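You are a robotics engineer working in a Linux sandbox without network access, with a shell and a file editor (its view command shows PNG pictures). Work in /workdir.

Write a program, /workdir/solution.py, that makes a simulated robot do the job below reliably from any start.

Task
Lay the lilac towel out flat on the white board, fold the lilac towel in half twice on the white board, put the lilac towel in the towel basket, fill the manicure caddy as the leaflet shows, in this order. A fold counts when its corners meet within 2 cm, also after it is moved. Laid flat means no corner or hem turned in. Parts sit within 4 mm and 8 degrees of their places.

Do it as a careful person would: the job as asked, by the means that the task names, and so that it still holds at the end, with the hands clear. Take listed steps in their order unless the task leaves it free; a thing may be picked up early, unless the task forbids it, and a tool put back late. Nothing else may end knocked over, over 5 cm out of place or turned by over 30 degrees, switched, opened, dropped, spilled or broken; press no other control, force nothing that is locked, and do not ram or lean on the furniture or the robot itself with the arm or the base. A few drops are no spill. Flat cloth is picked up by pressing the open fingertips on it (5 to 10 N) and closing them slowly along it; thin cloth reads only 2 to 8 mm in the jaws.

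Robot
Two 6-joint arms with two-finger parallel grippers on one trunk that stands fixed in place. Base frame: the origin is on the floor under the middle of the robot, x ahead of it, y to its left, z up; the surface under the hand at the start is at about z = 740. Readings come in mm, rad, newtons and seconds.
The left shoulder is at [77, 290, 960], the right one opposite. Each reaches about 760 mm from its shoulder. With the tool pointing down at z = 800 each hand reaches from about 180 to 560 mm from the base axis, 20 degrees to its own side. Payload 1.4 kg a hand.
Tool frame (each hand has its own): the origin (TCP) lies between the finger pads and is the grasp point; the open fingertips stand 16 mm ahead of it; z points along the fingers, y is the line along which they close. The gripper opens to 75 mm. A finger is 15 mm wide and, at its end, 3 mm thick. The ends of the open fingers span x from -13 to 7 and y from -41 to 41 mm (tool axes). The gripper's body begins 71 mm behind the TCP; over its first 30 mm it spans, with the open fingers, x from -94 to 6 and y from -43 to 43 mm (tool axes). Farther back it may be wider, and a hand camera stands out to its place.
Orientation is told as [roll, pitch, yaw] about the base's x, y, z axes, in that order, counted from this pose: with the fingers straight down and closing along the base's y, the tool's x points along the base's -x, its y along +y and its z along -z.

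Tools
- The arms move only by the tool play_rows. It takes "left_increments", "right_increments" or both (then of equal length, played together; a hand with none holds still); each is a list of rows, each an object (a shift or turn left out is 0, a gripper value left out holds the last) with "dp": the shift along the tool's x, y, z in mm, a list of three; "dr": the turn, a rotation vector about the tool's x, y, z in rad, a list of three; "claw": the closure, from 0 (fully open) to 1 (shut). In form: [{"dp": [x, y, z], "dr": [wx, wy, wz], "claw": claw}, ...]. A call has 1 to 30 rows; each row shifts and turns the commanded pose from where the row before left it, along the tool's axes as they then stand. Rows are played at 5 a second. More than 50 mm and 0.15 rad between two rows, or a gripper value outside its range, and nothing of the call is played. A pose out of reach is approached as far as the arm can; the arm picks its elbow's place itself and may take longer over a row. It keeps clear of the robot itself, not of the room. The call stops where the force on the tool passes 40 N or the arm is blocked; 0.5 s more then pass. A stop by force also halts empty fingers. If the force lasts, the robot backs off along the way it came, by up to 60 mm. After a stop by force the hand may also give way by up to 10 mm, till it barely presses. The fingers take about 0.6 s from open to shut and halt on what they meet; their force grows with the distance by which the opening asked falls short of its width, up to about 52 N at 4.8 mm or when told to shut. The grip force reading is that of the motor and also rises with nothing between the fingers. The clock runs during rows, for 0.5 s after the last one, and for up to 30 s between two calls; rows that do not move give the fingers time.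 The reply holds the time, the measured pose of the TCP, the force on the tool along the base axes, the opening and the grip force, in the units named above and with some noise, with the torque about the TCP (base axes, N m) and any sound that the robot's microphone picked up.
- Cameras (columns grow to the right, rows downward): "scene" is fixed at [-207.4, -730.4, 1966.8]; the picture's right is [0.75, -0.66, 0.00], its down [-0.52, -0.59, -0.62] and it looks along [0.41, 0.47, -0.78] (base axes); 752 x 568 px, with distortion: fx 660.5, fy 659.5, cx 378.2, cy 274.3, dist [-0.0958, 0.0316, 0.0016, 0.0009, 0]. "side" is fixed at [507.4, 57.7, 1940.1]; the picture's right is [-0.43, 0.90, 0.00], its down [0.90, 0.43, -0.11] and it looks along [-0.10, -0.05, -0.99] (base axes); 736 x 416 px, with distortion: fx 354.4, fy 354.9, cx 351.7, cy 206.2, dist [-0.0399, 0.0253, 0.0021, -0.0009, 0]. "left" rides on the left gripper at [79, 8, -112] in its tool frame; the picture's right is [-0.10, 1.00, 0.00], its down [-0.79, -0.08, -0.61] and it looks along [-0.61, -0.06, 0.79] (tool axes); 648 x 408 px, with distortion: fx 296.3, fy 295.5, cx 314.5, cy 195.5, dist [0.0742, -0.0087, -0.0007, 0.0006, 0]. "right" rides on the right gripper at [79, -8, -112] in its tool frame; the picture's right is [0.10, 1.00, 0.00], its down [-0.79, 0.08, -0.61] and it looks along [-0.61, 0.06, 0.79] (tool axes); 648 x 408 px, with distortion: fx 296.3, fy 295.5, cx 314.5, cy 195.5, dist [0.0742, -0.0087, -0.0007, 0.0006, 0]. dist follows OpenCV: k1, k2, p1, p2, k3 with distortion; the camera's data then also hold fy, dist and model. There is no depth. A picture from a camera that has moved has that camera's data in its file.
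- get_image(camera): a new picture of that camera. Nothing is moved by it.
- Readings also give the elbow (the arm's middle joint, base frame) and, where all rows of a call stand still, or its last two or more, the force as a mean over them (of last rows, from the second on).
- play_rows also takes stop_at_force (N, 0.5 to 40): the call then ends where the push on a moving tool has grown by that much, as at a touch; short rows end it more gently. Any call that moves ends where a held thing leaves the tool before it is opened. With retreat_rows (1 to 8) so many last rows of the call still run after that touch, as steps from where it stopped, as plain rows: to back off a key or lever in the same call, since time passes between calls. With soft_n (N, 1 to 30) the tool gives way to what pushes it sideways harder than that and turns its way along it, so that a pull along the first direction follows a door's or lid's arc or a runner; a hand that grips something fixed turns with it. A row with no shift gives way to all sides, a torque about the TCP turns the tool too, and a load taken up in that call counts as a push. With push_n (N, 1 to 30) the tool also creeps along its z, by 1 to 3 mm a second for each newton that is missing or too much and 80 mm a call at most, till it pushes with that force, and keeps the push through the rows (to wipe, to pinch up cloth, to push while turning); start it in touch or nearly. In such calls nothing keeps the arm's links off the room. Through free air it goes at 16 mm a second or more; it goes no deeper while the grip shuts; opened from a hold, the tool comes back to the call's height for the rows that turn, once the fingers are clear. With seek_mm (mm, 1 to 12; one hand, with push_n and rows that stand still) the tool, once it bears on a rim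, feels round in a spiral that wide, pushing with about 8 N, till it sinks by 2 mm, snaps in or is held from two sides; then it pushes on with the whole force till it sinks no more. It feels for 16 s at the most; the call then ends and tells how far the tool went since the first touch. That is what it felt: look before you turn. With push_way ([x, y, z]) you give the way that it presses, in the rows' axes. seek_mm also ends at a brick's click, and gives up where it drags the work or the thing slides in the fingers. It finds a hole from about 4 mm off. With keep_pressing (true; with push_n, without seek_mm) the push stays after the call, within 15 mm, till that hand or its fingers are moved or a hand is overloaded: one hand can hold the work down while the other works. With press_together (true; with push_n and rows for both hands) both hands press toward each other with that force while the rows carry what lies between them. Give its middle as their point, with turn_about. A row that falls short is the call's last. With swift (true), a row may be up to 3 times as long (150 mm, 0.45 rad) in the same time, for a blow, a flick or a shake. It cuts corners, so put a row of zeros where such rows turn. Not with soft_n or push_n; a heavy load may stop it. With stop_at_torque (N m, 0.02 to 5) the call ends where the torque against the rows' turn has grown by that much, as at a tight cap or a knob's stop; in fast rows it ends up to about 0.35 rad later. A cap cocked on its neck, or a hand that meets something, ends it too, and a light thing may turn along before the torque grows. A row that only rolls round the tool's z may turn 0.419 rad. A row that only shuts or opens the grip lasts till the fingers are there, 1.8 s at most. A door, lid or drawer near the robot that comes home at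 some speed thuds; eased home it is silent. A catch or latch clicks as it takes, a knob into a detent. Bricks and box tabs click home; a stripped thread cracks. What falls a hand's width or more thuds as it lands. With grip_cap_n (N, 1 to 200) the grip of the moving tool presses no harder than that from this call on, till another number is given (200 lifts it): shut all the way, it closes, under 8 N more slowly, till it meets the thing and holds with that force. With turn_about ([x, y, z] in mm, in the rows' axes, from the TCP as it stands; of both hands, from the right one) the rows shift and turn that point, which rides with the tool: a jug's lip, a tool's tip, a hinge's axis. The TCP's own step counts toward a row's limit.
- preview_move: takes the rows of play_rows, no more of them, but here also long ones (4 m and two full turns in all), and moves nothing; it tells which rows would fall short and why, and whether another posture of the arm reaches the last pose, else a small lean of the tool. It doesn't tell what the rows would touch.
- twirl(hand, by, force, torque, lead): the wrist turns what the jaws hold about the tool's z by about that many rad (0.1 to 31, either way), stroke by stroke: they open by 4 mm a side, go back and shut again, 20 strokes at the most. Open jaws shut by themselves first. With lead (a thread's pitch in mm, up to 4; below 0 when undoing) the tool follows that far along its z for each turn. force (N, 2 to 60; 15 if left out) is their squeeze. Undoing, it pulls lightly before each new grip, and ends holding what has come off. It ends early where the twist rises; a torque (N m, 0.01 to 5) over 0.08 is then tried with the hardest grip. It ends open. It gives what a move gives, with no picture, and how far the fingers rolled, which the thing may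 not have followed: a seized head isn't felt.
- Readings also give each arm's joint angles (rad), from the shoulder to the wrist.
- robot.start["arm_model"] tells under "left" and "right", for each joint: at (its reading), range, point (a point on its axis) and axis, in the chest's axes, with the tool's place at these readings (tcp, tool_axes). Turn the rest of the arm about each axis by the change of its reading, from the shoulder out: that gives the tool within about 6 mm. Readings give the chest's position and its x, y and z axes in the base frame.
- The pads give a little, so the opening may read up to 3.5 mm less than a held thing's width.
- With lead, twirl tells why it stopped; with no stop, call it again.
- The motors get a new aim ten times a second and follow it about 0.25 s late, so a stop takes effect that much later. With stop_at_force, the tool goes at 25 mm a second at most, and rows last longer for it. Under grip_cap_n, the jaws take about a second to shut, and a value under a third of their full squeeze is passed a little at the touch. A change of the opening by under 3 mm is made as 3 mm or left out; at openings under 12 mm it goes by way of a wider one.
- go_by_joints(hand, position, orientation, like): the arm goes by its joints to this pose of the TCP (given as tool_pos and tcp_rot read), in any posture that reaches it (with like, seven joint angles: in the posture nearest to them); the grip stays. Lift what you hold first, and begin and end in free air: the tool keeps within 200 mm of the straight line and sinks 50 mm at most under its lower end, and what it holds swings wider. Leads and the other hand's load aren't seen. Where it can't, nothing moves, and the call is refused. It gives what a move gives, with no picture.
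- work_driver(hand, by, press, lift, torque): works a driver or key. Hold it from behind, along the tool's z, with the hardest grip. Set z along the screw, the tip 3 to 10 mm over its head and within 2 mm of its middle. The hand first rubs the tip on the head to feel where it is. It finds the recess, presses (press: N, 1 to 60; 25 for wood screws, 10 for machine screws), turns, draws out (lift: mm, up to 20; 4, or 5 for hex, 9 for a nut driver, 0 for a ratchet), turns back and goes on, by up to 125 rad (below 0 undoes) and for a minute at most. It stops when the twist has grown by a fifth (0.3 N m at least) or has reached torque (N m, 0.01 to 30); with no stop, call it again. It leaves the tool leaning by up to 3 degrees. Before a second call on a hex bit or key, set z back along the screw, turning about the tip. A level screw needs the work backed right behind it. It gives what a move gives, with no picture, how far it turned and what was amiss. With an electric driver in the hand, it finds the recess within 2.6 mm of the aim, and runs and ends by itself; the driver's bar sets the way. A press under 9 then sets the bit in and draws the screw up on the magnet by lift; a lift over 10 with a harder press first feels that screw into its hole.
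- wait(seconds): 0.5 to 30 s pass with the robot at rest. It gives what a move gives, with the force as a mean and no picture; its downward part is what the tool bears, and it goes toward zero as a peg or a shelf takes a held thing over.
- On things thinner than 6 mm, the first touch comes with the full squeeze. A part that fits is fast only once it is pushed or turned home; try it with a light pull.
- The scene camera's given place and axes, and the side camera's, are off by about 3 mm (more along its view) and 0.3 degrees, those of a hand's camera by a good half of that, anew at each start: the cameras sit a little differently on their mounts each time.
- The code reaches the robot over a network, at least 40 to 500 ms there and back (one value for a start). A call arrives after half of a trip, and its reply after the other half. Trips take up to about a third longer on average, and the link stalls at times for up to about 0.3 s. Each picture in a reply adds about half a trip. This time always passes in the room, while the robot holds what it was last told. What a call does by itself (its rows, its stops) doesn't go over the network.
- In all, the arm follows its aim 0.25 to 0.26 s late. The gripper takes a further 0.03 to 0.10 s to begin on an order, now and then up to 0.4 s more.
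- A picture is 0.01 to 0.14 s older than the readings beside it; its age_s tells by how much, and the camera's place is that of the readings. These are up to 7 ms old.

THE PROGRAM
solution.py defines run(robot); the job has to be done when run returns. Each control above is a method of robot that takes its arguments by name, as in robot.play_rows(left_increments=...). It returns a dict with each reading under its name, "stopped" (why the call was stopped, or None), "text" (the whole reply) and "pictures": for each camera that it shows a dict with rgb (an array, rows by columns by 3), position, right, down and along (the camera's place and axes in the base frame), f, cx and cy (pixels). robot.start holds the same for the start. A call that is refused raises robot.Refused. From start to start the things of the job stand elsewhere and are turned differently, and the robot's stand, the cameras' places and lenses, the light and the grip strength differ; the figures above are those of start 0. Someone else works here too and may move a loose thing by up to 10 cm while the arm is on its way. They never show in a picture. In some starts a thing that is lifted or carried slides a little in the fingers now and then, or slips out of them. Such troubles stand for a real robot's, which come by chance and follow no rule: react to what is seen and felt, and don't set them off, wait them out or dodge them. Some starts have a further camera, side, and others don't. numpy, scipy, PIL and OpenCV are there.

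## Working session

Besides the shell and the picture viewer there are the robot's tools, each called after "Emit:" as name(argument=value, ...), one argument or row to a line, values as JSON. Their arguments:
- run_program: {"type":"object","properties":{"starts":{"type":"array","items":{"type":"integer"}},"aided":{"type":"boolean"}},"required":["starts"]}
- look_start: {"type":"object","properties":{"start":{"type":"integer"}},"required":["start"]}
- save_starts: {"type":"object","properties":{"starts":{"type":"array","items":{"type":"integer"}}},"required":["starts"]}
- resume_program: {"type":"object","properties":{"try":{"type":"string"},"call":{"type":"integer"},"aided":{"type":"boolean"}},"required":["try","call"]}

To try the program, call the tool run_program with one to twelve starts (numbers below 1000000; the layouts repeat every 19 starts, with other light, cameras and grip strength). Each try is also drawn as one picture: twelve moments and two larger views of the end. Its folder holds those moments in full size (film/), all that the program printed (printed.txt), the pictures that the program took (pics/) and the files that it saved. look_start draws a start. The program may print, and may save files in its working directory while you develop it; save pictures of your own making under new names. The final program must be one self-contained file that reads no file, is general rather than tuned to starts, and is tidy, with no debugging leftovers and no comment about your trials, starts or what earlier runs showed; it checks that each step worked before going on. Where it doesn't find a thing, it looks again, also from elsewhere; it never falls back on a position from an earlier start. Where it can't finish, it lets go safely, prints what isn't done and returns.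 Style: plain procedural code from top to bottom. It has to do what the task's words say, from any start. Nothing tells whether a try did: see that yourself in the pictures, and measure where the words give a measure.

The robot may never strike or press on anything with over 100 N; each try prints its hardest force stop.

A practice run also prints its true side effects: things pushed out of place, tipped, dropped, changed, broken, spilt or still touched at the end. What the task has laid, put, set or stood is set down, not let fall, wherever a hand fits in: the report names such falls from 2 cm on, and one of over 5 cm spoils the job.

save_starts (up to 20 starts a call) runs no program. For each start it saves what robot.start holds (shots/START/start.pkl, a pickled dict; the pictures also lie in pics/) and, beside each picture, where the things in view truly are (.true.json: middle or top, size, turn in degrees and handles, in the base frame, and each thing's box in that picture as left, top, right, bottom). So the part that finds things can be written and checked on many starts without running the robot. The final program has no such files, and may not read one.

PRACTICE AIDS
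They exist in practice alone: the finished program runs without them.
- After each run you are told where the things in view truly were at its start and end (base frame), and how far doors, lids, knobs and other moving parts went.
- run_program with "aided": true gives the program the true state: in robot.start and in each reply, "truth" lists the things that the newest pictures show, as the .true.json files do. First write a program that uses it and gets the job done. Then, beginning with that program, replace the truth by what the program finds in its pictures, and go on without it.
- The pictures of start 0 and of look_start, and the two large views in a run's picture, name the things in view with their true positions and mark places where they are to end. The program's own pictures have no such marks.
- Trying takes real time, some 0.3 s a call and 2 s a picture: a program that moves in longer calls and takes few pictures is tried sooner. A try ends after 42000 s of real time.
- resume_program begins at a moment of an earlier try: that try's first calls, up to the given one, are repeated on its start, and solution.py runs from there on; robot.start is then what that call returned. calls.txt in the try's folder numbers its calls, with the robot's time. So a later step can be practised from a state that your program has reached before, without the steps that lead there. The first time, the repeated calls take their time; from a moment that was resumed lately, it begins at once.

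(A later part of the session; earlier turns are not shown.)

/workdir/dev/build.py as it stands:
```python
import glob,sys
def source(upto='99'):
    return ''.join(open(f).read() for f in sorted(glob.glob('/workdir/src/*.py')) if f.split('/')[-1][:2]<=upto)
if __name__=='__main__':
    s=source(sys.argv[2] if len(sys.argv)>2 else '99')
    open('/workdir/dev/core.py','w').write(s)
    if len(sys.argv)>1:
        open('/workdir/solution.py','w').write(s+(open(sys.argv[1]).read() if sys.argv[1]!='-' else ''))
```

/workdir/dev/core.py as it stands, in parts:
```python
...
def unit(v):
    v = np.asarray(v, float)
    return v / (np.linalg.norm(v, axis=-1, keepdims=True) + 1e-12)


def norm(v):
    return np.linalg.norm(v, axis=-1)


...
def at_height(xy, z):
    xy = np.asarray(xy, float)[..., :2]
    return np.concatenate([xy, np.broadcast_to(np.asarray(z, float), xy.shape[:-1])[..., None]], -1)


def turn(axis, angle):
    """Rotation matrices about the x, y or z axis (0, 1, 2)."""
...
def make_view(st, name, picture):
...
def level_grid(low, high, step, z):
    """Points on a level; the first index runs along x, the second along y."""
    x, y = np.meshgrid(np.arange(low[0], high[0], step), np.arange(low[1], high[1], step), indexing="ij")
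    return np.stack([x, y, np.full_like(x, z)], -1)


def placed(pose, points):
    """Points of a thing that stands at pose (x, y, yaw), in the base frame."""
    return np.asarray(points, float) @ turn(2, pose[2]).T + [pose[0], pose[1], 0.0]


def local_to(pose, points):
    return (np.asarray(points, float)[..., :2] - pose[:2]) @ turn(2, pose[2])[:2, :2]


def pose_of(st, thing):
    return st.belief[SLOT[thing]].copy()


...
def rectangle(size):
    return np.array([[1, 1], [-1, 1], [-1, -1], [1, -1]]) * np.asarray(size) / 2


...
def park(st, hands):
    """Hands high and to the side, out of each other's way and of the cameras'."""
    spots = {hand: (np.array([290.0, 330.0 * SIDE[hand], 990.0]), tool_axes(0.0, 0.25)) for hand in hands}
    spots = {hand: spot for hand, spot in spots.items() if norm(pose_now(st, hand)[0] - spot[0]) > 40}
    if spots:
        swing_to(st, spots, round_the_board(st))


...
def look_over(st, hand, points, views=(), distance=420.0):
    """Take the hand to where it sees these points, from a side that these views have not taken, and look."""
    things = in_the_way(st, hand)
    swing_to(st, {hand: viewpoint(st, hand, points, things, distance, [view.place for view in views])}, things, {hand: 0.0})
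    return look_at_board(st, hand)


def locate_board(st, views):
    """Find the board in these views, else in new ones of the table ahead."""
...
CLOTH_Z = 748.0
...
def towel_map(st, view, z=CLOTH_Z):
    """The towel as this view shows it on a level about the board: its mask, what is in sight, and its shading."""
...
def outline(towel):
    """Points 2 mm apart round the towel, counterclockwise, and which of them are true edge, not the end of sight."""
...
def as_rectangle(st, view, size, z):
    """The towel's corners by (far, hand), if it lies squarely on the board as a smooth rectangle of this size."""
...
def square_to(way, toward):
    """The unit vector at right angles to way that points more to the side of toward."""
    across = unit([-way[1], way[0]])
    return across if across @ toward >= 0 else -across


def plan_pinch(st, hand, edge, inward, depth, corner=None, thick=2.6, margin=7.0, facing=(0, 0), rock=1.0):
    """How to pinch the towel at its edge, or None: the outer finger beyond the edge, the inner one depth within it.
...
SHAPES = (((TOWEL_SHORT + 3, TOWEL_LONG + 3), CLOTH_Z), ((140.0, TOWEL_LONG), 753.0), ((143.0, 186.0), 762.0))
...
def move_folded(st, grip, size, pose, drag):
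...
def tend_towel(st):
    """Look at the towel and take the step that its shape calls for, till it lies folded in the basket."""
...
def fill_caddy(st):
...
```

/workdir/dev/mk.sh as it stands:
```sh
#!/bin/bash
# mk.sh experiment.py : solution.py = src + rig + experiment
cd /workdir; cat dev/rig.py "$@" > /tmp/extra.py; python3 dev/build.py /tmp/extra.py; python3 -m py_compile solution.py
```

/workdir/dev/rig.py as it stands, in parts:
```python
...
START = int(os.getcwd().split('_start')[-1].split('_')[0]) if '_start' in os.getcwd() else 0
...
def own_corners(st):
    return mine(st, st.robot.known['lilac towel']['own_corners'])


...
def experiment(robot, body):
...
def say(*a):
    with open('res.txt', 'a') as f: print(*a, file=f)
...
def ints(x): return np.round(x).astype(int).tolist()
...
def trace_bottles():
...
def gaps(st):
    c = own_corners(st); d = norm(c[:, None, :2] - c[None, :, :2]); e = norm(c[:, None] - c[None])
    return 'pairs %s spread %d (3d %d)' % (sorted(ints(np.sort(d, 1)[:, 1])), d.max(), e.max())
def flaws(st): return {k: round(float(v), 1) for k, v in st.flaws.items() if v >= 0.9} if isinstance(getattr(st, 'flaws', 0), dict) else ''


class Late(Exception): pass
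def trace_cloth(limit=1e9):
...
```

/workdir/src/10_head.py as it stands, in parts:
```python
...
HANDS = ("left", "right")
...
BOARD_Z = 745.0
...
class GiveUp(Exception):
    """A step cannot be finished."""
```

```bash
cd /workdir; cat src/70_caddy.py
```

```text
# ---------------------------------------------------------------- seeing the caddy and the bottles

CADDY_SIZE = np.array([184.0, 112.0])
CADDY_Z, SOCKET_Z, SOCKET_PLAY = 766.0, 748.0, 1.2
STANDING_Z = 743.0

# Logarithms of red over green, of blue over green and of brightness, against the white board; then their spreads.
TINTS = {"pink": (0.42, 0.13, -0.65, 0.09, 0.09, 0.35), "yellow": (0.25, -0.9, -0.95, 0.08, 0.25, 0.4),
         "green": (-0.1, -0.17, -0.8, 0.09, 0.08, 0.4), "white": (0.04, -0.01, -0.3, 0.05, 0.06, 0.4),
         "red": (0.9, -0.05, -1.3, 0.25, 0.15, 0.4), "plum": (0.36, 0.27, -1.35, 0.12, 0.16, 0.4),
         "blue": (-0.28, 0.14, -0.85, 0.13, 0.08, 0.45), "black": (0.08, -0.06, -1.5, 0.09, 0.11, 0.3),
         "gold": (0.11, -0.41, -0.45, 0.05, 0.06, 0.35), "wood": (0.17, -0.24, -0.5, 0.04, 0.06, 0.35),
         "brown": (0.28, -0.21, -0.9, 0.06, 0.08, 0.35)}


def kind(name, tint, cap_tint, socket, radius, shoulder, neck, cap, height, holds):
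    """A bottle: its body has radius up to the shoulder, its cap has the radius cap from the neck up.

    holds are the heights at which the fingers can take it, the best first.
    """
    return SimpleNamespace(name=name, tint=tint, cap_tint=cap_tint, socket=np.array(socket, float), radius=radius,
                           shoulder=shoulder, neck=neck, cap=cap, height=height, holds=holds, foot=None, placed=False,
                           tiers=((radius, 0, neck - 2), (cap, neck, height)))


def leaflet_order():
    lacquer = (13.5, 35, 40, 7.7, 72, (62,))
    return [kind("remover", "pink", "white", (-60, 26), 20.0, 62, 68, 11.0, 90, (50, 88)),
            kind("cuticle oil", "yellow", "black", (0, 26), 16.0, 46, 52, 8.6, 82, (73,)),
            kind("hand cream", "green", "gold", (60, 26), 23.0, 35, 39, 23.0, 54, (45,)),
            kind("base coat", "white", "white", (-69, -26), *lacquer),
            kind("red lacquer", "red", "black", (-23, -26), *lacquer),
            kind("plum lacquer", "plum", "gold", (23, -26), *lacquer),
            kind("top coat", "blue", "white", (69, -26), *lacquer)]


def ring(count):
    return at_height(heading(np.arange(count) * 2 * np.pi / count), 0.0)


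def note_white(st, views):
    """The board's colour in these views, to judge the other colours by."""
    points = placed(pose_of(st, "board"), level_grid(15 - BOARD_SIZE / 2, BOARD_SIZE / 2 - 10, 10, BOARD_Z))
    colours = np.concatenate([sample(view.soft, project(view, points))[in_sight(view, project(view, points))] for view in views])
    colours = colours[lilac(colours) < 0.05]
    if len(colours) > 60:
        st.white = np.median(colours, 0)


def tints(st, view):
    """For each tint, how likely each pixel is to have it."""
    logs = np.log(view.soft / st.white).astype(np.float32)
    looks = np.stack([logs[..., 0] - logs[..., 1], logs[..., 2] - logs[..., 1], logs.mean(-1)], -1)
    likes = {name: (1 + (((looks - tint[:3]) / tint[3:]) ** 2).sum(-1) / 5) ** -4 for name, tint in TINTS.items()}
    total = sum(likes.values()) + 0.002
    return {name: (like / total).astype(np.float32) for name, like in likes.items()}


def mean_seen(views, layers, points_for):
    """The mean of the views' layers over the points (last but one axis) that each view has in sight."""
    total, count = 0.0, 0.0
    for view, layer in zip(views, layers):
        pixels = project(view, points_for(view))
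        values = sample(np.stack([layer * view.free, view.free], -1), pixels)
        total, count = total + values[..., 0].sum(-1), count + values[..., 1].sum(-1)
    return total / (count + 0.15 * len(views) * pixels.shape[-2])


def bottle_likeness(views, tinted, bottle, feet):
    """How well the colours agree with this bottle standing at each of these places."""
    def about(spots):
        def points_for(view):
            toward = unit((view.place - feet) * [1, 1, 0])[..., None, :]
            return feet[..., None, :] + spots[:, :1] * toward + spots[:, 1:2] * np.cross(UP, toward) + spots[:, 2:] * UP
        return points_for

    def layers(tint):
        return [layer[tint] for layer in tinted]

    size = [bottle.radius, bottle.radius, bottle.shoulder]
    body = np.array([[x, y, z] for x, y in ((0.9, 0), (0.3, 0.7), (0.3, -0.7)) for z in (0.15, 0.5, 0.95)]) * size
    beside = np.array([[0, 1.5, 0.6], [0, -1.5, 0.6], [1.6, 0, 0]]) * size
    cap = np.r_[ring(3) * 0.5 * bottle.cap + bottle.height * UP, [[bottle.cap, 0, (bottle.neck + bottle.height) / 2]]]
    own = mean_seen(views, layers(bottle.tint), about(body)) - mean_seen(views, layers(bottle.tint), about(beside))
    return np.sqrt(np.maximum(own, 0) * (0.1 + mean_seen(views, layers(bottle.cap_tint), about(cap))))


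def socket_likeness(views, tinted, bottle, places):
    layers = [layer[bottle.tint] + 0.5 * layer["black"] for layer in tinted]
    inside, around = [mean_seen(views, layers, lambda view: at_height(places, CADDY_Z)[..., None, :] + ring(6) * radius)
                      for radius in (0.6 * bottle.radius, bottle.radius + 7)]
    return inside - around


def hide_bottle(view, bottle, foot, axis=UP):
    across = unit(np.cross([0, 1.0, 0], axis))
    circle = ring(16) @ np.array([across, np.cross(axis, across), axis])
    for radius, low, top in bottle.tiers:
        points = np.concatenate([foot + circle * (radius + 2) + z * axis for z in (low - 1, top + 2)])
        if ((points - view.place) @ view.axes[:, 2]).min() > 20:
            cv2.fillConvexPoly(view.free, cv2.convexHull(np.int32(project(view, points))), 0)


def without(view, bottles, before=None):
    """The view with these standing bottles left out, or only those of them that are nearer than before."""
    view = SimpleNamespace(**{**vars(view), "free": view.free.copy()})
    for bottle in bottles:
        if bottle.foot is not None and (before is None or norm((bottle.foot - view.place)[:2]) < norm((before - view.place)[:2])):
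            hide_bottle(view, bottle, bottle.foot)
    return view


def others_than(st, bottle):
    return [other for other in st.bottles if other is not bottle and other.foot is not None]


def strongest_steps(view, points, along, outward, reach):
    """Where the colour changes most across a modelled edge: which points have such a place, its pixel, the normal."""
    middle, normals, offsets, lines = edge_profiles(view, points, along, outward, reach)
    colours, free, span = sample(view.soft, lines) + 8.0, in_sight(view, lines), 8
    logs = np.log(colours)
    change = logs[:, span:] - logs[:, :-span]
    rise = norm(change - 0.55 * change.mean(-1, keepdims=True)) * (free[:, span:] & free[:, :-span])
    best = (rise * np.exp(-0.5 * ((offsets[span:] - span / 4) / (1.5 * reach)) ** 2)).argmax(1)
    rows, centre = np.arange(len(points)), len(offsets) // 2
    seen = free[:, centre - 5:centre + 6].all(1)
    blend = (colours * (colours[rows, best + span] - colours[rows, best])[:, None]).sum(-1)
    return seen, seen & (rise[rows, best] > 0.07), middle + step_offset(blend, offsets, best, span)[:, None] * normals, normals


def caddy_edges(bottles):
    """The edge finder for the caddy's outline and the rims of its empty sockets."""
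    corners = at_height(rectangle(CADDY_SIZE), CADDY_Z)
    points = [np.linspace(a, b, 26)[1:-1] for a, b in zip(corners, np.roll(corners, -1, 0))]
    ways = [np.repeat(unit(np.roll(corners, -1, 0) - corners), 24, 0)]
    for bottle in bottles:
        if not bottle.placed:
            points.append(at_height(bottle.socket, CADDY_Z) + ring(24) * (bottle.radius + SOCKET_PLAY))
            ways.append(np.cross(UP, ring(24)))
    points, ways = np.concatenate(points), np.concatenate(ways)

    def find_edges(view, pose, reach):
        along = ways @ turn(2, pose[2]).T
        _, good, found, normals = strongest_steps(view, placed(pose, points), along, np.cross(along, UP), reach)
        return points[good], found[good], normals[good]

    return find_edges


def bottle_outline(view, bottle, foot, axis):
    """Points on the edges of a bottle that face a view, with the edges' ways and their outward sides."""
    eye = view.place - foot
    toward = unit(eye - (eye @ axis) * axis)
    side, edges = np.cross(axis, toward), []
    for radius, low, top in ((bottle.radius, 4, bottle.shoulder - 2), (bottle.cap, bottle.neck + 3, bottle.height - 3)):
        share = radius / max(eye @ toward, 1e-3)
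        for sense in (-1, 1) if share < 0.7 else ():
            outward = share * toward + sense * np.sqrt(1 - share ** 2) * side
            edges += [(foot + radius * outward + z * axis, axis, outward) for z in np.linspace(low, top, 8)]
    for radius, z, facing in ((bottle.radius - 0.3, 1.0, 1), (bottle.cap, bottle.neck, 1), (bottle.cap - 0.4, bottle.height - 0.6, -1)):
        for outward in ring(24) @ np.array([toward, side, axis]):
            if facing * (outward @ eye - radius) > 0.15 * norm(eye):
                edges.append((foot + radius * outward + z * axis, np.cross(axis, outward), outward - facing * axis))
    return [np.array(column) for column in zip(*edges)] if edges else [np.zeros((0, 3))] * 3


def fit_bottle(views, bottle, foot, axis, freedoms, reaches=(8, 4, 2.5), lowest=0.0):
    """Fit a bottle's foot and axis to its edges. freedoms: rows of a likely shift of the foot and of the axis.

    Returns the foot, the axis, and the share of the edges in sight that were found where they should be.
    """
    amounts, start = np.zeros(len(freedoms)), np.r_[foot, axis]
    for reach in reaches:
        foot, axis = (start + amounts @ freedoms).reshape(2, 3)
        misses, slopes, looked = [np.zeros(0)], [np.zeros((0, len(freedoms)))], 0
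        for view in views:
            edges = bottle_outline(view, bottle, foot, unit(axis))
            points, along, outward = [column[edges[0][:, 2] > lowest] for column in edges]
            if len(points):
                seen, good, found, normals = strongest_steps(view, points, along, outward, reach)
                now, heights = project(view, points), (points - foot) @ axis
                moved = project(view, points + 0.01 * (freedoms[:, None, :3] + heights[:, None] * freedoms[:, None, 3:]))
                misses.append(((found - now) * normals).sum(-1)[good])
                slopes.append(((moved - now) * normals).sum(-1).T[good] / 0.01)
                looked += seen.sum()
        miss, slope, change = np.concatenate(misses), np.concatenate(slopes), np.zeros(len(freedoms))
        for scale in (reach, reach / 2, reach / 4, reach / 6):
            weight = 1 / (1 + ((miss - slope @ change) / max(scale, 0.8)) ** 2) ** 2
            change = np.linalg.solve(np.eye(len(freedoms)) + slope.T @ (slope * weight[:, None]), slope.T @ (weight * miss) - amounts)
        amounts += change
    foot, axis = (start + amounts @ freedoms).reshape(2, 3)
    return foot, unit(axis), (np.abs(miss - slope @ change) < 1.3).sum() / max(looked, 20)


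def find_bottle(st, views, tinted, bottle, grid, last=None):
    """Where on the grid this bottle stands, and how sure that is. Its last place is tried whatever the colours say."""
    others = others_than(st, bottle)
    like, best = bottle_likeness(views, tinted, bottle, grid), (0.0, None)
    if last is not None:
        like = np.maximum(like, 0.4 - 0.02 * norm(grid - last))
    for other in others:
        like[norm((grid - other.foot)[..., :2]) < other.radius + bottle.radius - 6] = 0
    for _ in range(40):
        cell = np.unravel_index(like.argmax(), like.shape)
        if 0.7 * like[cell] <= best[0]:
            break
        clear = [without(view, others, grid[cell]) for view in views]
        foot, _, fit = fit_bottle(clear, bottle, grid[cell], UP, np.diag([6.0, 6.0, 2.0, 0, 0, 0])[:3], (5, 3, 2.5))
        best = max(best, (like[cell] * fit ** 2, foot), key=lambda item: item[0])
        like[norm(grid - grid[cell]) < 16] = 0
    return best


def find_caddy(st, views, tinted, grid, yaws):
    """The caddy's pose by its empty sockets and the bottles that stand in the others, and how sure that is."""
    step, best = grid[1, 0, 0] - grid[0, 0, 0], (0.0, None)
    likes = [bottle_likeness(views, tinted, bottle, at_height(grid, SOCKET_Z)) if bottle.placed
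             else socket_likeness(views, tinted, bottle, grid) for bottle in st.bottles]
    for yaw in yaws:
        total = sum(ndimage.shift(like, -placed([0, 0, yaw], at_height(bottle.socket, 0))[:2] / step, order=1)
                    for like, bottle in zip(likes, st.bottles)) / len(likes)
        cell = np.unravel_index(total.argmax(), total.shape)
        best = max(best, (total[cell], np.r_[grid[cell][:2], yaw]), key=lambda item: item[0])
    return best
```

```bash
cd /workdir; cat src/80_fill.py; cat dev/show.sh; cat dev/fake.py | head -120
```

```text
# ---------------------------------------------------------------- filling the caddy, with the left hand

BOTTLE_GRIP_N = 30.0
OVER_BOTTLES_Z = 850.0
ENTRY_TILT = 0.2


def socket_of(st, bottle, z=SOCKET_Z):
    return placed(pose_of(st, "caddy"), at_height(bottle.socket, z))


def caddy_points(st):
    return placed(pose_of(st, "caddy"), level_grid((-100, -65), (101, 66), 32, CADDY_Z + 10).reshape(-1, 3))


def fit_caddy(st, view, least=30):
    """Correct the caddy's pose and the calibration by its edges in this view; the view as corrected, or None."""
    fitted = register(st, view, "caddy", caddy_edges(st.bottles), (9, 5, 3), least)
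    for bottle in st.bottles:
        if bottle.placed:
            bottle.foot = socket_of(st, bottle)
    return fitted


def survey_kit(st):
    """Find the caddy and the bottles that are not in it yet, looking from more sides until all have shown."""
    board = pose_of(st, "board")
    grid = level_grid((150, board[1] + 90), (board[0] + 300, board[1] + 760), 4.0, STANDING_Z)
    loose, views = [(bottle, bottle.foot) for bottle in st.bottles if not bottle.placed], []
    for aside in (0, 0, 0, 90, -90, 160):
        points = placed(board, level_grid((-220, 230 + aside), (201, 561 + aside), 55, 770.0).reshape(-1, 3))
        points = np.concatenate([points] + [last + 30 * ring(6) for _, last in loose if last is not None])
        views.append(look_over(st, "left", points, views, 400.0))
        if len(views) < 3:
            continue
        note_white(st, views)
        tinted = [tints(st, view) for view in views]
        sure, pose = find_caddy(st, views, tinted, grid, np.radians(np.arange(0, 360, 3)))
        if sure < 0.25:
            continue
        set_pose(st, "caddy", pose, 4.0)
        for bottle in st.bottles:
            bottle.foot = socket_of(st, bottle) if bottle.placed else None
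        for bottle, last in sorted(loose, key=lambda item: item[0].tint == "white"):
            sure, foot = find_bottle(st, views, tinted, bottle, grid[grid[:, 0, 0] < board[0] + 190], last)
            bottle.foot = foot if sure > 0.12 else None
        if all(bottle.foot is not None for bottle in st.bottles):
            break
    if all(bottle.foot is None for bottle in st.bottles):
        raise GiveUp("neither the caddy nor its bottles are to be seen")
    fit_caddy(st, without(look_over(st, "left", caddy_points(st), [], 260.0), st.bottles))


def bottle_blocks(st, bottle):
    """What the hand has to keep clear of while it handles this bottle; the leaflet leans back behind them all."""
    things = [block(pose_of(st, "caddy"), CADDY_SIZE, CADDY_Z - 6)]
    for other in others_than(st, bottle):
        things += [block([*other.foot[:2], 0], (0, 0), other.foot[2] + top, radius) for radius, _, top in other.tiers]
    board = pose_of(st, "board")
    return things + [block([*placed(board, [x + 200, 270, 0])[:2], board[2]], (400, 640), top)
                     for x, top in ((235, 800), (265, 900), (295, 1010))]


def grip_costs(st, bottle, foot, hold, width, axes, shifts):
    """What speaks against each of these axes for holding the bottle at foot, with the hand also at these shifts."""
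    things, cost = bottle_blocks(st, bottle), 0.0
    place = np.broadcast_to(foot + hold * UP, axes.shape[:-1])
    for shift in shifts:
        room, gap = reachable(st, "left", place + shift, axes), clearance(place + shift, axes, width, things)
        cost = np.maximum(cost, np.where((room > 0.06) & (gap > 3), 3 * np.maximum(0.3 - room, 0) + np.maximum(16 - gap, 0) / 12, np.inf))
    sight = np.linspace(place + 25 * UP + axes @ st.camera["left"].place, np.broadcast_to(foot + 10 * UP, place.shape), 12, axis=-2)
    hidden = ~past_shelf(sight[..., 0, :], foot)
    for thing in things[1:]:
        hidden |= gap_to(thing, sight, 6.0) < 0
    return cost + 0.4 * hidden


def plan_grip(st, bottle, goal, tilts):
    """How to take the bottle and to bring it to goal with one lean of the hand and one of these tilts; or None."""
    lean, yaw = np.meshgrid(np.arange(-2, 20) * 0.05, np.arange(-24, 25) * 0.1, indexing="ij")
    best = (np.inf, None)
    for rank, hold in enumerate(bottle.holds):
        thick = 2 * (bottle.cap if hold > bottle.neck else bottle.radius)
        wide, narrow = min(thick + 22, 70.0), thick + 14
        take, put = [tool_axes(yaw + azimuth("left", foot), lean) for foot in (bottle.foot, goal)]
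        taking = 0.25 * np.abs(yaw) + grip_costs(st, bottle, bottle.foot, hold, wide, take, (0.0, 60 * UP, 15 * UP - 35 * take[..., 2]))
        standing = 0.25 * np.abs(yaw) + grip_costs(st, bottle, goal, hold, narrow, put, (0.0, 60 * UP))
        for tilt in tilts:
            top = (20 * UP - hold * tilt * heading(yaw + azimuth("left", goal)) @ np.eye(3)[:2],)
            putting = standing + 0.5 * grip_costs(st, bottle, goal, hold, thick, tool_axes(yaw + azimuth("left", goal), lean + tilt), top)
            total = taking.min(1) + putting.min(1) + np.abs(lean[:, 0] - 0.2) + rank + 0.15 * (tilt < 0)
            row = total.argmin()
            plan = SimpleNamespace(hold=hold, thick=thick, wide=wide, narrow=narrow, tilt=tilt,
                                   take=take[row, taking[row].argmin()], put=put[row, putting[row].argmin()])
            best = min(best, (total[row], plan), key=lambda item: item[0])
    return best[1]


def overhead(st, bottle, plan, place, axes):
    """The pose above this one from which the hand, even with the bottle, passes over all the others."""
    tip = at_height(place, OVER_BOTTLES_Z + plan.hold) + axes @ FINGERTIP
    return leaning(st, "left", tip, axes, bottle_blocks(st, bottle), plan.wide)


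def swing_over(st, plan, pose, width=None):
    roof = block([0, 0, 0], (3000, 3000), OVER_BOTTLES_Z + plan.hold - 30)
    return swing_to(st, {"left": pose}, [roof], width and {"left": width}, 35.0)


def holding(st, plan):
    return abs(st.reply["left_grip_width"] - plan.thick) < 4.5


def held_pose(st, plan):
    """The foot and the axis of the bottle in the hand."""
    place, axes = pose_now(st, "left")
    return place + axes @ plan.foot, axes @ plan.axis


def measure_hold(st, bottle, plan, view):
    """See how the bottle sits between the fingers now."""
    foot, axis = view.tool + view.tool_axes @ plan.foot, view.tool_axes @ plan.axis
    closing, still = view.tool_axes[:, 1], np.zeros(3)
    ahead = np.cross(closing, axis)
    freedoms = np.array([np.r_[2.5 * ahead, still], np.r_[3 * axis, still], np.r_[closing, still],
                         0.04 * np.r_[-plan.hold * ahead, ahead], 0.012 * np.r_[-plan.hold * closing, closing]])
    view = without(view, others_than(st, bottle), foot)
    fits = [fit_bottle([view], bottle, foot, axis, freedoms)]
    if fits[0][2] < 0.7:
        for amounts in np.array([[0, slide, 0, swing, 0] for slide in (-4, -2, 0, 2) for swing in (-8, -4, 0, 4, 8)]):
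            guess = (np.r_[foot, axis] + amounts @ freedoms).reshape(2, 3)
            found = fit_bottle([view], bottle, guess[0], unit(guess[1]), freedoms)
            fits.append((*found[:2], found[2] - 0.1))
    foot, axis, fit = max(fits, key=lambda item: item[2])
    if fit > 0.45:
        plan.foot, plan.axis = (foot - view.tool) @ view.tool_axes, axis @ view.tool_axes


def take_bottle(st, bottle, plan, trusting):
    """Pick the bottle up; False if it was not where it had been seen, or did not come along."""
    axes = plan.take
    ready = bottle.foot + (plan.hold + 15) * UP - 35 * axes[:, 2]
    swing_over(st, plan, overhead(st, bottle, plan, ready, axes), plan.wide)
    go(st, {"left": [(ready + 15 * UP, axes), (ready, axes)]}, 22)
    view = look_at_board(st, "left")
    clear = without(view, others_than(st, bottle), bottle.foot)
    near = level_grid(bottle.foot[:2] - 6, bottle.foot[:2] + 7, 3.0, STANDING_Z)
    foot, _, fit = fit_bottle([clear], bottle, bottle.foot, UP, np.diag([2.5, 2.5, 1.5, 0, 0, 0])[:3], (10, 5, 2.5))
    if fit > 0.45 and bottle_likeness([clear], [tints(st, view)], bottle, near).max() > 0.25:
        bottle.foot = foot
    elif not trusting:
        go(st, {"left": [overhead(st, bottle, plan, ready, axes)]}, 25)
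        return False
    place = bottle.foot + plan.hold * UP
    go(st, {"left": [(place, axes)]}, 12)
    settle(st, {"left": (place, axes)}, 2.5, 2)
    play(st, {"left": np.tile(st.aim["left"], (6, 1))}, {"left": 0.0}, grip_cap_n=BOTTLE_GRIP_N)
    now, now_axes = pose_now(st, "left")
    plan.foot, plan.axis = (bottle.foot - now) @ now_axes, UP @ now_axes
    plan.foot[1] = plan.axis[1] = 0.0
    st.in_hand = bottle, plan
    if holding(st, plan):
        go(st, {"left": [(place + 45 * UP, axes), overhead(st, bottle, plan, place, axes)]}, 18)
    if not holding(st, plan):
        release_bottle(st, bottle, plan)
        return False
    return True


def release_bottle(st, bottle, plan):
    set_jaws(st, {"left": plan.narrow}, 3)
    st.in_hand = None
    place, axes = pose_now(st, "left")
    above = overhead(st, bottle, plan, place, axes)
    go(st, {"left": [(place + min(45, max(above[0][2] - place[2], 0)) * UP, axes), above]}, 18)


def carrying_pose(plan, foot, tilt=0.0):
    """The hand's pose that has the bottle's foot here and the bottle upright, or tilted back by so much."""
    axes = rot_of(np.cross(plan.put @ plan.axis, UP) - tilt * plan.put[:, 1]) @ plan.put
    return foot - axes @ plan.foot, axes


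def stand_bottle(st, bottle, plan, spot):
    """Stand the bottle on a free spot."""
    swing_over(st, plan, overhead(st, bottle, plan, *carrying_pose(plan, spot)))
    if holding(st, plan):
        measure_hold(st, bottle, plan, look(st, "left"))
        go(st, {"left": [carrying_pose(plan, spot + 12 * UP)]}, 18)
        go(st, {"left": [carrying_pose(plan, spot - 4 * UP)]}, 5)
    bottle.foot = at_height(held_pose(st, plan)[0], spot[2])
    release_bottle(st, bottle, plan)


def look_with_bottle(st, bottle, plan, least):
    """A picture that corrects the caddy's pose and the hold on the bottle; False if the caddy is not where it was."""
    view = look(st, "left")
    clear = without(view, others_than(st, bottle))
    hide_bottle(clear, bottle, *held_pose(st, plan))
    found = fit_caddy(st, clear, least) is not None
    measure_hold(st, bottle, plan, seat_camera(st, view))
    tinted = [tints(st, view)]
    likes = [bottle_likeness([view], tinted, other, other.foot) if other.placed
             else socket_likeness([clear], tinted, other, socket_of(st, other)) for other in st.bottles]
    return found or np.sort(likes)[-2] > 0.4


def seat_bottle(st, bottle, plan):
    """Bring the bottle into its socket and let go; False if it is not in there.

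    The socket is hardly wider than the bottle. Tilted, the foot's low side dips in from some millimetres off;
    slid against the socket's wall and raised upright, the bottle follows.
    """
    ahead = unit(np.cross(plan.put[:, 1], UP))
    for aside in (0.0, 0.0, 2.5, -2.5):
        def entry(toward, up, share):
            foot = socket_of(st, bottle, CADDY_Z + up) - toward * np.sign(plan.tilt) * ahead + aside * plan.put[:, 1]
            return carrying_pose(plan, foot, share * plan.tilt)

        place, axes = carrying_pose(plan, socket_of(st, bottle, OVER_BOTTLES_Z))
        eye = place + axes @ st.camera["left"].place
        back = (eye[2] - CADDY_Z) * np.tan(np.arccos(-axes[2, 2]) + 0.28) - (place - eye) @ ahead
        swing_over(st, plan, overhead(st, bottle, plan, place - np.clip(back, 0, 130) * ahead, axes))
        loosen(st, "caddy", 2.0)
        if not holding(st, plan) or not look_with_bottle(st, bottle, plan, 30):
            return False
        above = overhead(st, bottle, plan, *entry(0, 0, 0))
        go(st, {"left": [above, entry(0, 45, 0), entry(-5, 9 + bottle.radius * ENTRY_TILT, 1)]}, 16)
        look_with_bottle(st, bottle, plan, 18)
        if not holding(st, plan):
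            return False
        settle(st, {"left": entry(-5, 6 + bottle.radius * ENTRY_TILT, 1)}, 2.5, 1)
        go(st, {"left": [entry(-4, -5, 1), entry(8, -7, 1), entry(5, -11, 0.3)]}, 4)
        if held_pose(st, plan)[0][2] < CADDY_Z - 5:
            go(st, {"left": [entry(1, SOCKET_Z - CADDY_Z - 7, 0)]}, 5)
            if held_pose(st, plan)[0][2] < SOCKET_Z + 7:
                release_bottle(st, bottle, plan)
                bottle.placed, bottle.foot = True, socket_of(st, bottle)
                return True
        go(st, {"left": [carrying_pose(plan, at_height(held_pose(st, plan)[0], CADDY_Z + 25)), above]}, 16)
    return False


def in_socket(st, bottle, views):
    """Whether these views show the bottle upright and down in its socket."""
    socket = socket_of(st, bottle)
    clear = [without(view, others_than(st, bottle), socket) for view in views]
    foot, axis, fit = fit_bottle(clear, bottle, socket, UP, np.diag([2.0, 2.0, 5.0, 0.04, 0.04, 0])[:5], lowest=CADDY_Z + 1)
    like = bottle_likeness(clear, [tints(st, view) for view in views], bottle, foot)
    return fit > 0.4 and like > 0.15 and norm((foot - socket)[:2]) < 4 and abs(foot[2] - SOCKET_Z) < 6 and axis[2] > 0.99


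def free_spot(st, bottle):
    """A place on the empty board where the bottle can stand for a new grip."""
    spots = placed(pose_of(st, "board"), level_grid((-130, 0), (131, 151), 25, BOARD_Z).reshape(-1, 3))
    crowded = sum(norm(spots - other.foot) < 90 for other in others_than(st, bottle))
    return spots[(np.abs(norm((spots - arm_base("left"))[:, :2]) - 400) - 0.3 * spots[:, 1] + 500 * crowded).argmin()]


def fill_socket(st, bottle):
    unseen = 0
    for _ in range(7):
        if bottle.foot is None:
            raise GiveUp(f"the {bottle.name} is not seen standing anywhere")
        spot, stood = free_spot(st, bottle), bottle.foot
        plan = plan_grip(st, bottle, socket_of(st, bottle), (ENTRY_TILT, -ENTRY_TILT))
        direct, plan = plan is not None, plan or plan_grip(st, bottle, spot, (0.0,))
        if plan is not None and take_bottle(st, bottle, plan, unseen > 0):
            if direct and seat_bottle(st, bottle, plan):
                return
            if direct:
                spot, plan.put = bottle.foot, plan.take
            stand_bottle(st, bottle, plan, spot)
        survey_kit(st)
        unseen = unseen + 1 if bottle.foot is not None and norm(bottle.foot - stood) < 6 else 0
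    raise GiveUp(f"the {bottle.name} does not get into its socket")


def fill_caddy(st):
    survey_kit(st)
    for _ in range(3):
        for bottle in st.bottles:
            if not bottle.placed:
                fill_socket(st, bottle)
        views = []
        while len(views) < 4:
            view = look_over(st, "left", caddy_points(st), views, 260.0)
            loosen(st, "caddy", 1.5)
            fit_caddy(st, without(view, st.bottles))
            views.append(seat_camera(st, view))
            wrong = [bottle for bottle in st.bottles if not in_socket(st, bottle, views)]
            if len(views) > 1 and not wrong:
                return
        for bottle in wrong:
            bottle.placed = False
        survey_kit(st)
    raise GiveUp("not all bottles are seen in their sockets")
#!/bin/sh
# show.sh RUN starts...
r=$1; shift
for k in "$@"; do echo "== $k"; sed -e 's/np.True_/T/; s/np.False_/F/; s/True/T/g; s/False/F/g; s/see_towel/SEE/; s/second_corner/2nd/; s/draw_out/draw/; s/spread_out/spread/; s/array//g' /workdir/runs/${r}_start$k/res.txt | tr -d "'" | sed 's/, /,/g; s/^ *//; s/ t=\([0-9]*\)+[0-9]*/ \1/' | grep -v "^locate\|^fold_over\|^find_basket\|^draw.*(T" | cut -c1-150; done
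# kinematic stand-in robot to catch coding errors: python3 dev/fake.py START
import sys,pickle,os,json,importlib.util,numpy as np
sys.path.insert(0,'/workdir/dev')
k=int(sys.argv[1]); os.makedirs(f'/tmp/fake_start{k}',exist_ok=True); os.chdir(f'/tmp/fake_start{k}')
spec=importlib.util.spec_from_file_location('sol','/workdir/solution.py'); S=importlib.util.module_from_spec(spec); spec.loader.exec_module(S)
class Fake:
    class Refused(Exception): pass
    def __init__(s):
        s.start=pickle.load(open(f'/workdir/shots/{k}/start.pkl','rb')); T={}
        for c in ('side','scene','left','right'):
            for t in json.load(open(f'/workdir/shots/{k}/pics/000_{c}.true.json'))['things']:
                if 'centre' in t: T[t['name']]=t
        if os.environ.get('FLAT'):
            b=T['white board']['centre']; T['lilac towel'].update(lies_open=1.0,centre=[b[0],b[1],748],own_corners=[[b[0]+x,b[1]+y,748] for x,y in ((-140,180),(-140,-180),(140,-180),(140,180))])
        s.T=T; s.held=None; s.B=S.leaflet_order(); s.start['truth']=list(T.values()); s.r={a:b for a,b in s.start.items() if a!='pictures'}; s.r['stopped']=None; s.r['text']=''
        s.start['pictures']={n:dict(p) for n,p in s.start['pictures'].items()}
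        s.pose={h:S.read_pose(s.start,h) for h in S.HANDS}; s.seat={}
        for h in S.HANDS:
            v=S.raw_view(h,s.start['pictures'][h]); p,R=s.pose[h]; s.seat[h]=(R.T@(v.place-p),R.T@v.axes)
        for n,p in s.start['pictures'].items(): p['rgb']=s.render(S.raw_view(n,p))
    def play_rows(s,left_increments=None,right_increments=None,**kw):
        s.r=dict(s.r)
        for h,rows in (('left',left_increments),('right',right_increments)):
            if not rows: continue
            assert len(rows)<=30
            p,R=s.pose[h]
            for row in rows:
                assert S.norm(row.get('dp',[0,0,0]))<=50 and S.norm(row.get('dr',[0,0,0]))<=0.15,row
                p=p+R@row.get('dp',[0,0,0]); R=R@S.rot_of(row.get('dr',[0,0,0]))
                if 'claw' in row: s.r[h+'_grip_width']=s.jaws(h,p,R,75*(1-row['claw']))
                if s.held and h=='left':
                    b,off,w=s.held; f=p+R@off; s.T[S.NAMES[b.name]]['centre']=(np.r_[f[:2],max(f[2],743)]+[0,0,b.height/2]).tolist(); s.axis=R@s.ax
            s.pose[h]=(p,R); s.r[h+'_tool_pos']=p.tolist(); s.r[h+'_tcp_rot']=S.Rotation.from_matrix(R@S.tool_axes(0,0).T).as_euler('xyz').tolist(); n=len(rows)
        s.r['t']+=n*0.2+0.7; s.r['truth']=list(s.T.values())
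        return s.r
    def foot(s,b): t=s.T[S.NAMES[b.name]]; return np.array(t['centre'])-[0,0,b.height/2]
    def jaws(s,h,p,R,w):
        if h!='left': return max(2,w)
        if s.held:
            if w<=s.held[2]: return s.held[2]
            t=s.T[S.NAMES[s.held[0].name]]; t['centre'][2]=(748 if t['centre'][1]>s.T['white board']['centre'][1]+230 else 745)+s.held[0].height/2; s.held=None
        for b in s.B:
            f=s.foot(b); th=2*(b.cap if p[2]-f[2]>b.neck else b.radius)
            if S.norm((p-f)[:2])<8 and p[2]-f[2]<b.height and w<th: s.held=(b,(f-p)@R,th); s.ax=S.UP@R; return th
        return max(2,w)
    def render(s,v):
        W=np.array([220.,205,185]); col=lambda n: tuple(map(float,W*np.exp(S.TINTS[n][2]-(S.TINTS[n][0]+S.TINTS[n][1])/3+np.array([S.TINTS[n][0],0,S.TINTS[n][1]]))))
        im=np.zeros(v.rgb.shape,np.uint8); im[:]=(190,140,85)
        def poly(P,c,dense=True):
            P=np.asarray(P,float)
            if dense: P=np.concatenate([np.linspace(a,b,40) for a,b in zip(P,np.roll(P,-1,0))])
            L=(P-v.place)@v.axes; P=P[(L[:,2]>15)&(S.norm(L[:,:2])<1.48*L[:,2])]
            if len(P)>2: q=np.int32(S.project(v,P)*16); S.cv2.fillPoly(im,[q if dense else S.cv2.convexHull(q)],c,S.cv2.LINE_8,4)
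        pose=lambda t,d=0: [*t['centre'][:2],np.radians(t['yaw']+d)]
        poly(S.placed(pose(s.T['white board'],90),S.at_height(S.rectangle(S.BOARD_SIZE),745)),tuple(W))
        k=s.T['towel basket']; kp=[*k['centre'][:2],np.radians((k['yaw']+45)%90-45)]
        poly(S.placed(kp,S.at_height(S.rectangle((280,240)),784)),(70,45,30)); poly(S.placed(kp,S.at_height(S.rectangle((248,208)),745)),(170,135,90))
        im=np.where((im==(70,45,30)).all(-1,keepdims=True),im*np.random.default_rng(0).uniform(0.2,1.8,im.shape[:2]+(1,)),im).astype(np.uint8)
        poly(s.T['lilac towel'].get('shape',s.T['lilac towel']['own_corners']),(170,125,175))
        c=pose(s.T['manicure caddy']); poly(S.placed(c,S.at_height(S.rectangle(S.CADDY_SIZE),766)),col('wood'))
        for b in s.B: poly(S.placed(c,S.at_height(b.socket,766)+S.ring(32)*(b.radius+1.2)),col(b.tint),False)
        for b in sorted(s.B,key=lambda b:-S.norm((s.foot(b)-v.place)[:2])):
            f=s.foot(b); ax=s.axis if s.held and s.held[0] is b else S.UP
            for (r,lo,hi),t in zip(b.tiers,(b.tint,b.cap_tint)):
                if f[2]>746 and not s.held or (s.held and s.held[0] is not b and f[2]>746): lo=max(lo,18)
                poly(np.concatenate([f+S.ring(32)*r+z*ax for z in (lo,hi)]),tuple(0.85*x for x in col(t)) if lo<30 else col(t),False)
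        return im
    def preview_move(s,**k): return dict(text='')
    def go_by_joints(s,**k): return s.r
    def wait(s,seconds): return s.r
    def get_image(s,camera):
        P=dict(s.start['pictures'][camera])
        if camera in S.HANDS:
            p,R=s.pose[camera]; A=R@s.seat[camera][1]; P.update(position=p+R@s.seat[camera][0],right=A[:,0],down=A[:,1],along=A[:,2],rgb=P['rgb'])
        P['rgb']=s.render(S.raw_view(camera,P))
        return dict(pictures={camera:P},stopped=None,text='',truth=list(s.T.values()))
_lg=S.let_go; STAGE=[0]
def lg(st,*a,**k):
    _lg(st,*a,**k)
    if os.environ.get('FLAT'):
        F=st.robot.robot; t=F.T['lilac towel']; STAGE[0]+=1; b=F.T['white board']['centre']; x1=b[0]+max(500-b[0],-24)
        if STAGE[0]==1: t['own_corners']=[[x1-x,b[1]+y,753] for x,y in ((140,183),(140,-183),(0,-183),(0,183))]
        if STAGE[0]==2: t['own_corners']=[[x1-x,b[1]+y,762] for x,y in ((143,3),(143,-183),(0,-183),(0,3))]
        if STAGE[0]==3: k=F.T['towel basket']['centre']; t['own_corners']=[[k[0]+x,k[1]+y,762] for x,y in S.rectangle((186,143))]
S.let_go=lg
_ss=S.start_state
def ss(r):
    st=_ss(r)
    if os.environ.get('NOBOARD') and hasattr(r,'known'):
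        b=r.known['white board']; S.set_pose(st,'board',[*b['centre'][:2],np.radians(b['yaw']+90)],10)
    return st
S.start_state=ss
if os.path.exists('res.txt'): os.remove('res.txt')
S.run(Fake())
```

```bash
cd /workdir; cat > dev/e9.py <<'EOF'
trace_bottles(); trace_cloth(430)
VARIANTS = [dict(inset=45., depth=45., thick=11., rock=2.), dict(inset=45., depth=36., thick=14., rock=2.), dict(inset=68., depth=45., thick=11., rock=2.)]
_put = put_away
def about_mean(st):
    c = own_corners(st); l = local_to(pose_of(st, 'board'), c); return l - l.mean(0), c[:, 2] - BOARD_Z
def box_corners(st):
    park(st, ['left']); b = pose_of(st, 'board')
    m = own_corners(st).mean(0)[:2] + turn(2, b[2])[:2, :2] @ (-70, 90)
    view = look_over(st, 'right', at_height(m + level_grid((-130, -150), (131, 151), 65, 0)[..., :2].reshape(-1, 2), CLOTH_Z), [], 380.0)
    c = as_rectangle(st, view, *SHAPES[2]); say('  rect', c is not None, flaws(st))
    if c is None:
        box = cv2.boxPoints(cv2.minAreaRect(outline(towel_map(st, view, SHAPES[2][1]))[0].astype(np.float32))).astype(float)
        l = local_to(b, box); c = dict(zip(((1, "left"), (0, "left"), (0, "right"), (1, "right")), box[[(l @ w).argmax() for w in rectangle((2, 2))]]))
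    return c
def put_away(st, corners):
    for k in range(3):
        if st.reply['t'] > 430: break
        n = (START + k) % 3; v = VARIANTS[n]; b = pose_of(st, 'board')
        before = about_mean(st); g0 = gaps(st)
        end = corners[0, "right"] - corners[1, "right"]; inward = square_to(end, corners[1, "left"] - corners[1, "right"])
        grip = plan_pinch(st, "right", corners[1, "right"] + v['inset'] * unit(end), inward, v['depth'], None, v['thick'], 9.0, rock=v['rock'])
        if grip is None: say('  no plan'); break
        m = local_to(b, np.mean(list(corners.values()), 0)); m[1] = max(m[1], -60)
        n0 = len(st.robot.log)
        move_folded(st, grip, SHAPES[2][0][1], np.array([*placed(b, [*m, 0])[:2], b[2] + np.pi / 2]), 0.0)
        corners = box_corners(st); after = about_mean(st); order = np.argsort(before[1])
        say('TRIAL', n, '#%d' % n0, g0[g0.index('spread'):], '->', gaps(st)[gaps(st).index('spread'):], 'was', ints(before[0][order]), 'd', ints((after[0] - before[0])[order]), 'z', ints(before[1][order]), ints(after[1][order]))
        if norm(after[0]).max() > 35: raise GiveUp('spoilt')
    before = about_mean(st); g0 = gaps(st)
    r = _put(st, corners)
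    return r
_in = in_basket
def in_basket(st):
    if not _in(st): raise GiveUp('not in basket')
    return True
_fs = fill_socket
def fill_socket(st, b):
    if st.reply['t'] > 770: raise Late()
    return _fs(st, b)
def body(st):
    locate_board(st, [make_view(st, n, p) for n, p in st.robot.start['pictures'].items()])
    try: tend_towel(st)
    except (Late, GiveUp) as e: say('cloth stopped', repr(e))
    park(st, HANDS)
    try: fill_caddy(st)
    except (Late, GiveUp) as e: say('bottles stopped', repr(e))
    park(st, HANDS)
def run(robot): experiment(robot, body)
EOF
sh dev/mk.sh dev/e9.py; for k in 3 6; do (RUN=16 FLAT=1 timeout 550 python3 dev/fake.py $k > /tmp/f$k.txt 2>&1 &) ; done; sleep 100; cut -c1-170 /tmp/fake_start3/res.txt | head -30; cat /tmp/f3.txt; tail -5 /tmp/fake_start6/res.txt | cut -c1-170
```

```text
locate_board #0-0 t=0+0 [-1.6, -0.0]
  see_towel #0-3 t=0+5 ('open 1.0 area 0.99', ['1.00@1:2', '1.00@2:2', '0.95@3:4', '1.00@0:2'])
  shape_of #3-3 t=5+0 (0, {}, [[-140, 180, 3], [-140, -180, 3], [140, -180, 3], [140, 180, 3]])
    pinch #3-12 t=5+16 (True, ['l w2.0 c0[23, -36, 29] 1.00 d39', 'r w2.0 c1[-10, -37, 38] 1.00 d39'])
    fold_over #12-22 t=21+14 (True, ['l w2.0 c0[34, -85, 19]', 'r w2.0 c1[-7, -85, 21]'], 'pairs [280, 280, 280, 280] spread 456 (3d 456)')
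  fold_forward #3-24 t=5+34 (True, 'pairs [140, 140, 140, 140] spread 391 (3d 391)', [[-164, 183, 8], [-164, -183, 8], [-24, -183, 8], [-24, 183, 8]])
  see_towel #24-27 t=40+9 ('open 1.0 area 0.51', ['1.00@1:4', '0.95@2:4', '0.94@3:1', '0.98@0:4'])
  shape_of #27-27 t=49+0 (1, {}, [[-164, 183, 8], [-164, -183, 8], [-24, -183, 8], [-24, 183, 8]])
    pinch #27-36 t=49+18 (True, ['l w2.0 c0[71, 49, 3] 1.00 d55'])
    fold_over #36-47 t=66+19 (True, ['l w2.0 c1[79, -124, 42]'], 'pairs [140, 140, 140, 140] spread 391 (3d 391)')
  fold_across #27-49 t=49+41 (True, 'pairs [143, 143, 143, 143] spread 234 (3d 234)', [[-167, 3, 17], [-167, -183, 17], [-24, -183, 17], [-24, 3, 17]])
  see_towel #49-52 t=90+7 ('open 1.0 area 0.27', ['1.00@1:8', '1.00@2:10', '1.00@3:10', '0.98@0:8'])
  shape_of #52-52 t=97+0 (2, {}, [[-167, 3, 17], [-167, -183, 17], [-24, -183, 17], [-24, 3, 17]])
  pinch #52-60 t=97+15 (True, ['r w2.0 c2[-66, -36, 18] 1.00 d45'])
  rect False {'size': 2.2, 'off': 1.9}
TRIAL 0 #52 spread 234 (3d 234) -> spread 234 (3d 234) was [[-72, 93], [-71, -93], [71, -93], [72, 93]] d [[165, -22], [-22, 164], [-164, 22], [22, -164]] z [17, 17, 17, 
cloth stopped GiveUp('spoilt')
  survey_kit #68-76 t=136+15 ([-0.7, -2.2], [1, 1, 0, 1, 2, 1, 1])
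    take_bottle remover #76-83 t=151+14 (True, 'hold', 50, 'lean 0.60 tilt 0.2', 40.0, 0.1)
      look_with_bottle remover #84-85 t=167+0 (True, 'mid', [-91.0, -28.0, 78.2], 'true', ([-89.2, -26.9, 77.6], 0))
      look_with_bottle remover #86-87 t=171+0 (True, 'mid', [-0.8, -0.8, 19.7], 'true', ([8.2, 2.7, 19.5], 0))
      > release_bottle remover ([-4.1, -0.9, -31.5], ([-7.0, -1.4, -23.0], 0))
    seat_bottle remover #83-92 t=164+19 (True, ([-7.0, -1.4, -18.0], 0))
  fill_socket remover #76-92 t=151+32 
    take_bottle cuticle oil #92-99 t=183+13 (True, 'hold', 73, 'lean 0.60 tilt 0.2', 17.2, 0.1)
      look_with_bottle cuticle oil #100-101 t=198+0 (True, 'mid', [-117.9, -29.6, 78.1], 'true', ([-116.4, -29.0, 77.1], 0))
      look_with_bottle cuticle oil #102-103 t=202+0 (True, 'mid', [-1.7, -0.7, 19.6], 'true', ([9.2, 2.2, 18.4], 0))
      > release_bottle cuticle oil ([-4.3, -0.4, -31.5], ([-4.8, -0.1, -23.0], 0))
    seat_bottle cuticle oil #99-108 t=196+18 (True, ([-4.8, -0.1, -18.0], 0))
  fill_socket cuticle oil #92-108 t=183+31 
  in_socket cuticle oil #330-330 t=625+0 (4, ([-5.9, -0.4, -18.0], 0))
  in_socket base coat #330-330 t=625+0 (4, ([-5.4, -1.6, -18.0], 0))
  in_socket top coat #330-330 t=625+0 (4, ([-4.7, 0.2, -18.0], 0))
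  survey_kit #330-338 t=625+12 ([-1.5, -1.2], [1, 1, 1, 1, 1, 1, 1])
bottles stopped GiveUp('not all bottles are seen in their sockets')
```

```bash
cd /workdir; sed 's/for k in range(3):/for k in range(0):/; s/^    try: fill_caddy(st)/    return\n    try: fill_caddy(st)/' dev/e9.py > /tmp/e9b.py; sh dev/mk.sh /tmp/e9b.py; RUN=16 FLAT=1 timeout 550 python3 dev/fake.py 5; cut -c1-190 /tmp/fake_start5/res.txt | tail -8; sh dev/mk.sh dev/e9.py
```

```text
  see_towel #49-52 t=89+7 ('open 1.0 area 0.28', ['1.00@1:11', '1.00@2:13', '1.00@3:16', '1.00@0:15'])
  shape_of #52-52 t=96+0 (2, {}, [[-139, 5, 17], [-142, -181, 17], [1, -183, 17], [4, 3, 17]])
    find_basket #52-54 t=96+2 ('fit 0.99', [1.3, 3.0])
    pinch #54-62 t=99+16 (True, ['r w2.0 c1[70, -32, -4] 1.00 d45'])
  put_away #52-67 t=96+38 (True, 'pairs [143, 143, 143, 143] spread 234 (3d 234)', [[24, -318, 17], [-162, -315, 17], [-164, -458, 17], [22, -461, 17]])
    find_basket #67-69 t=134+3 ('fit 0.96', [1.1, 3.0])
  in_basket #67-69 t=134+3 (np.True_, (array([142.8, 184.8]), array([95.7, 75.8])), 'pairs [143, 143, 143, 143] spread 234 (3d 234)', [762, 762, 762, 762])
tend_towel #0-69 t=0+137 TOWEL DONE
```

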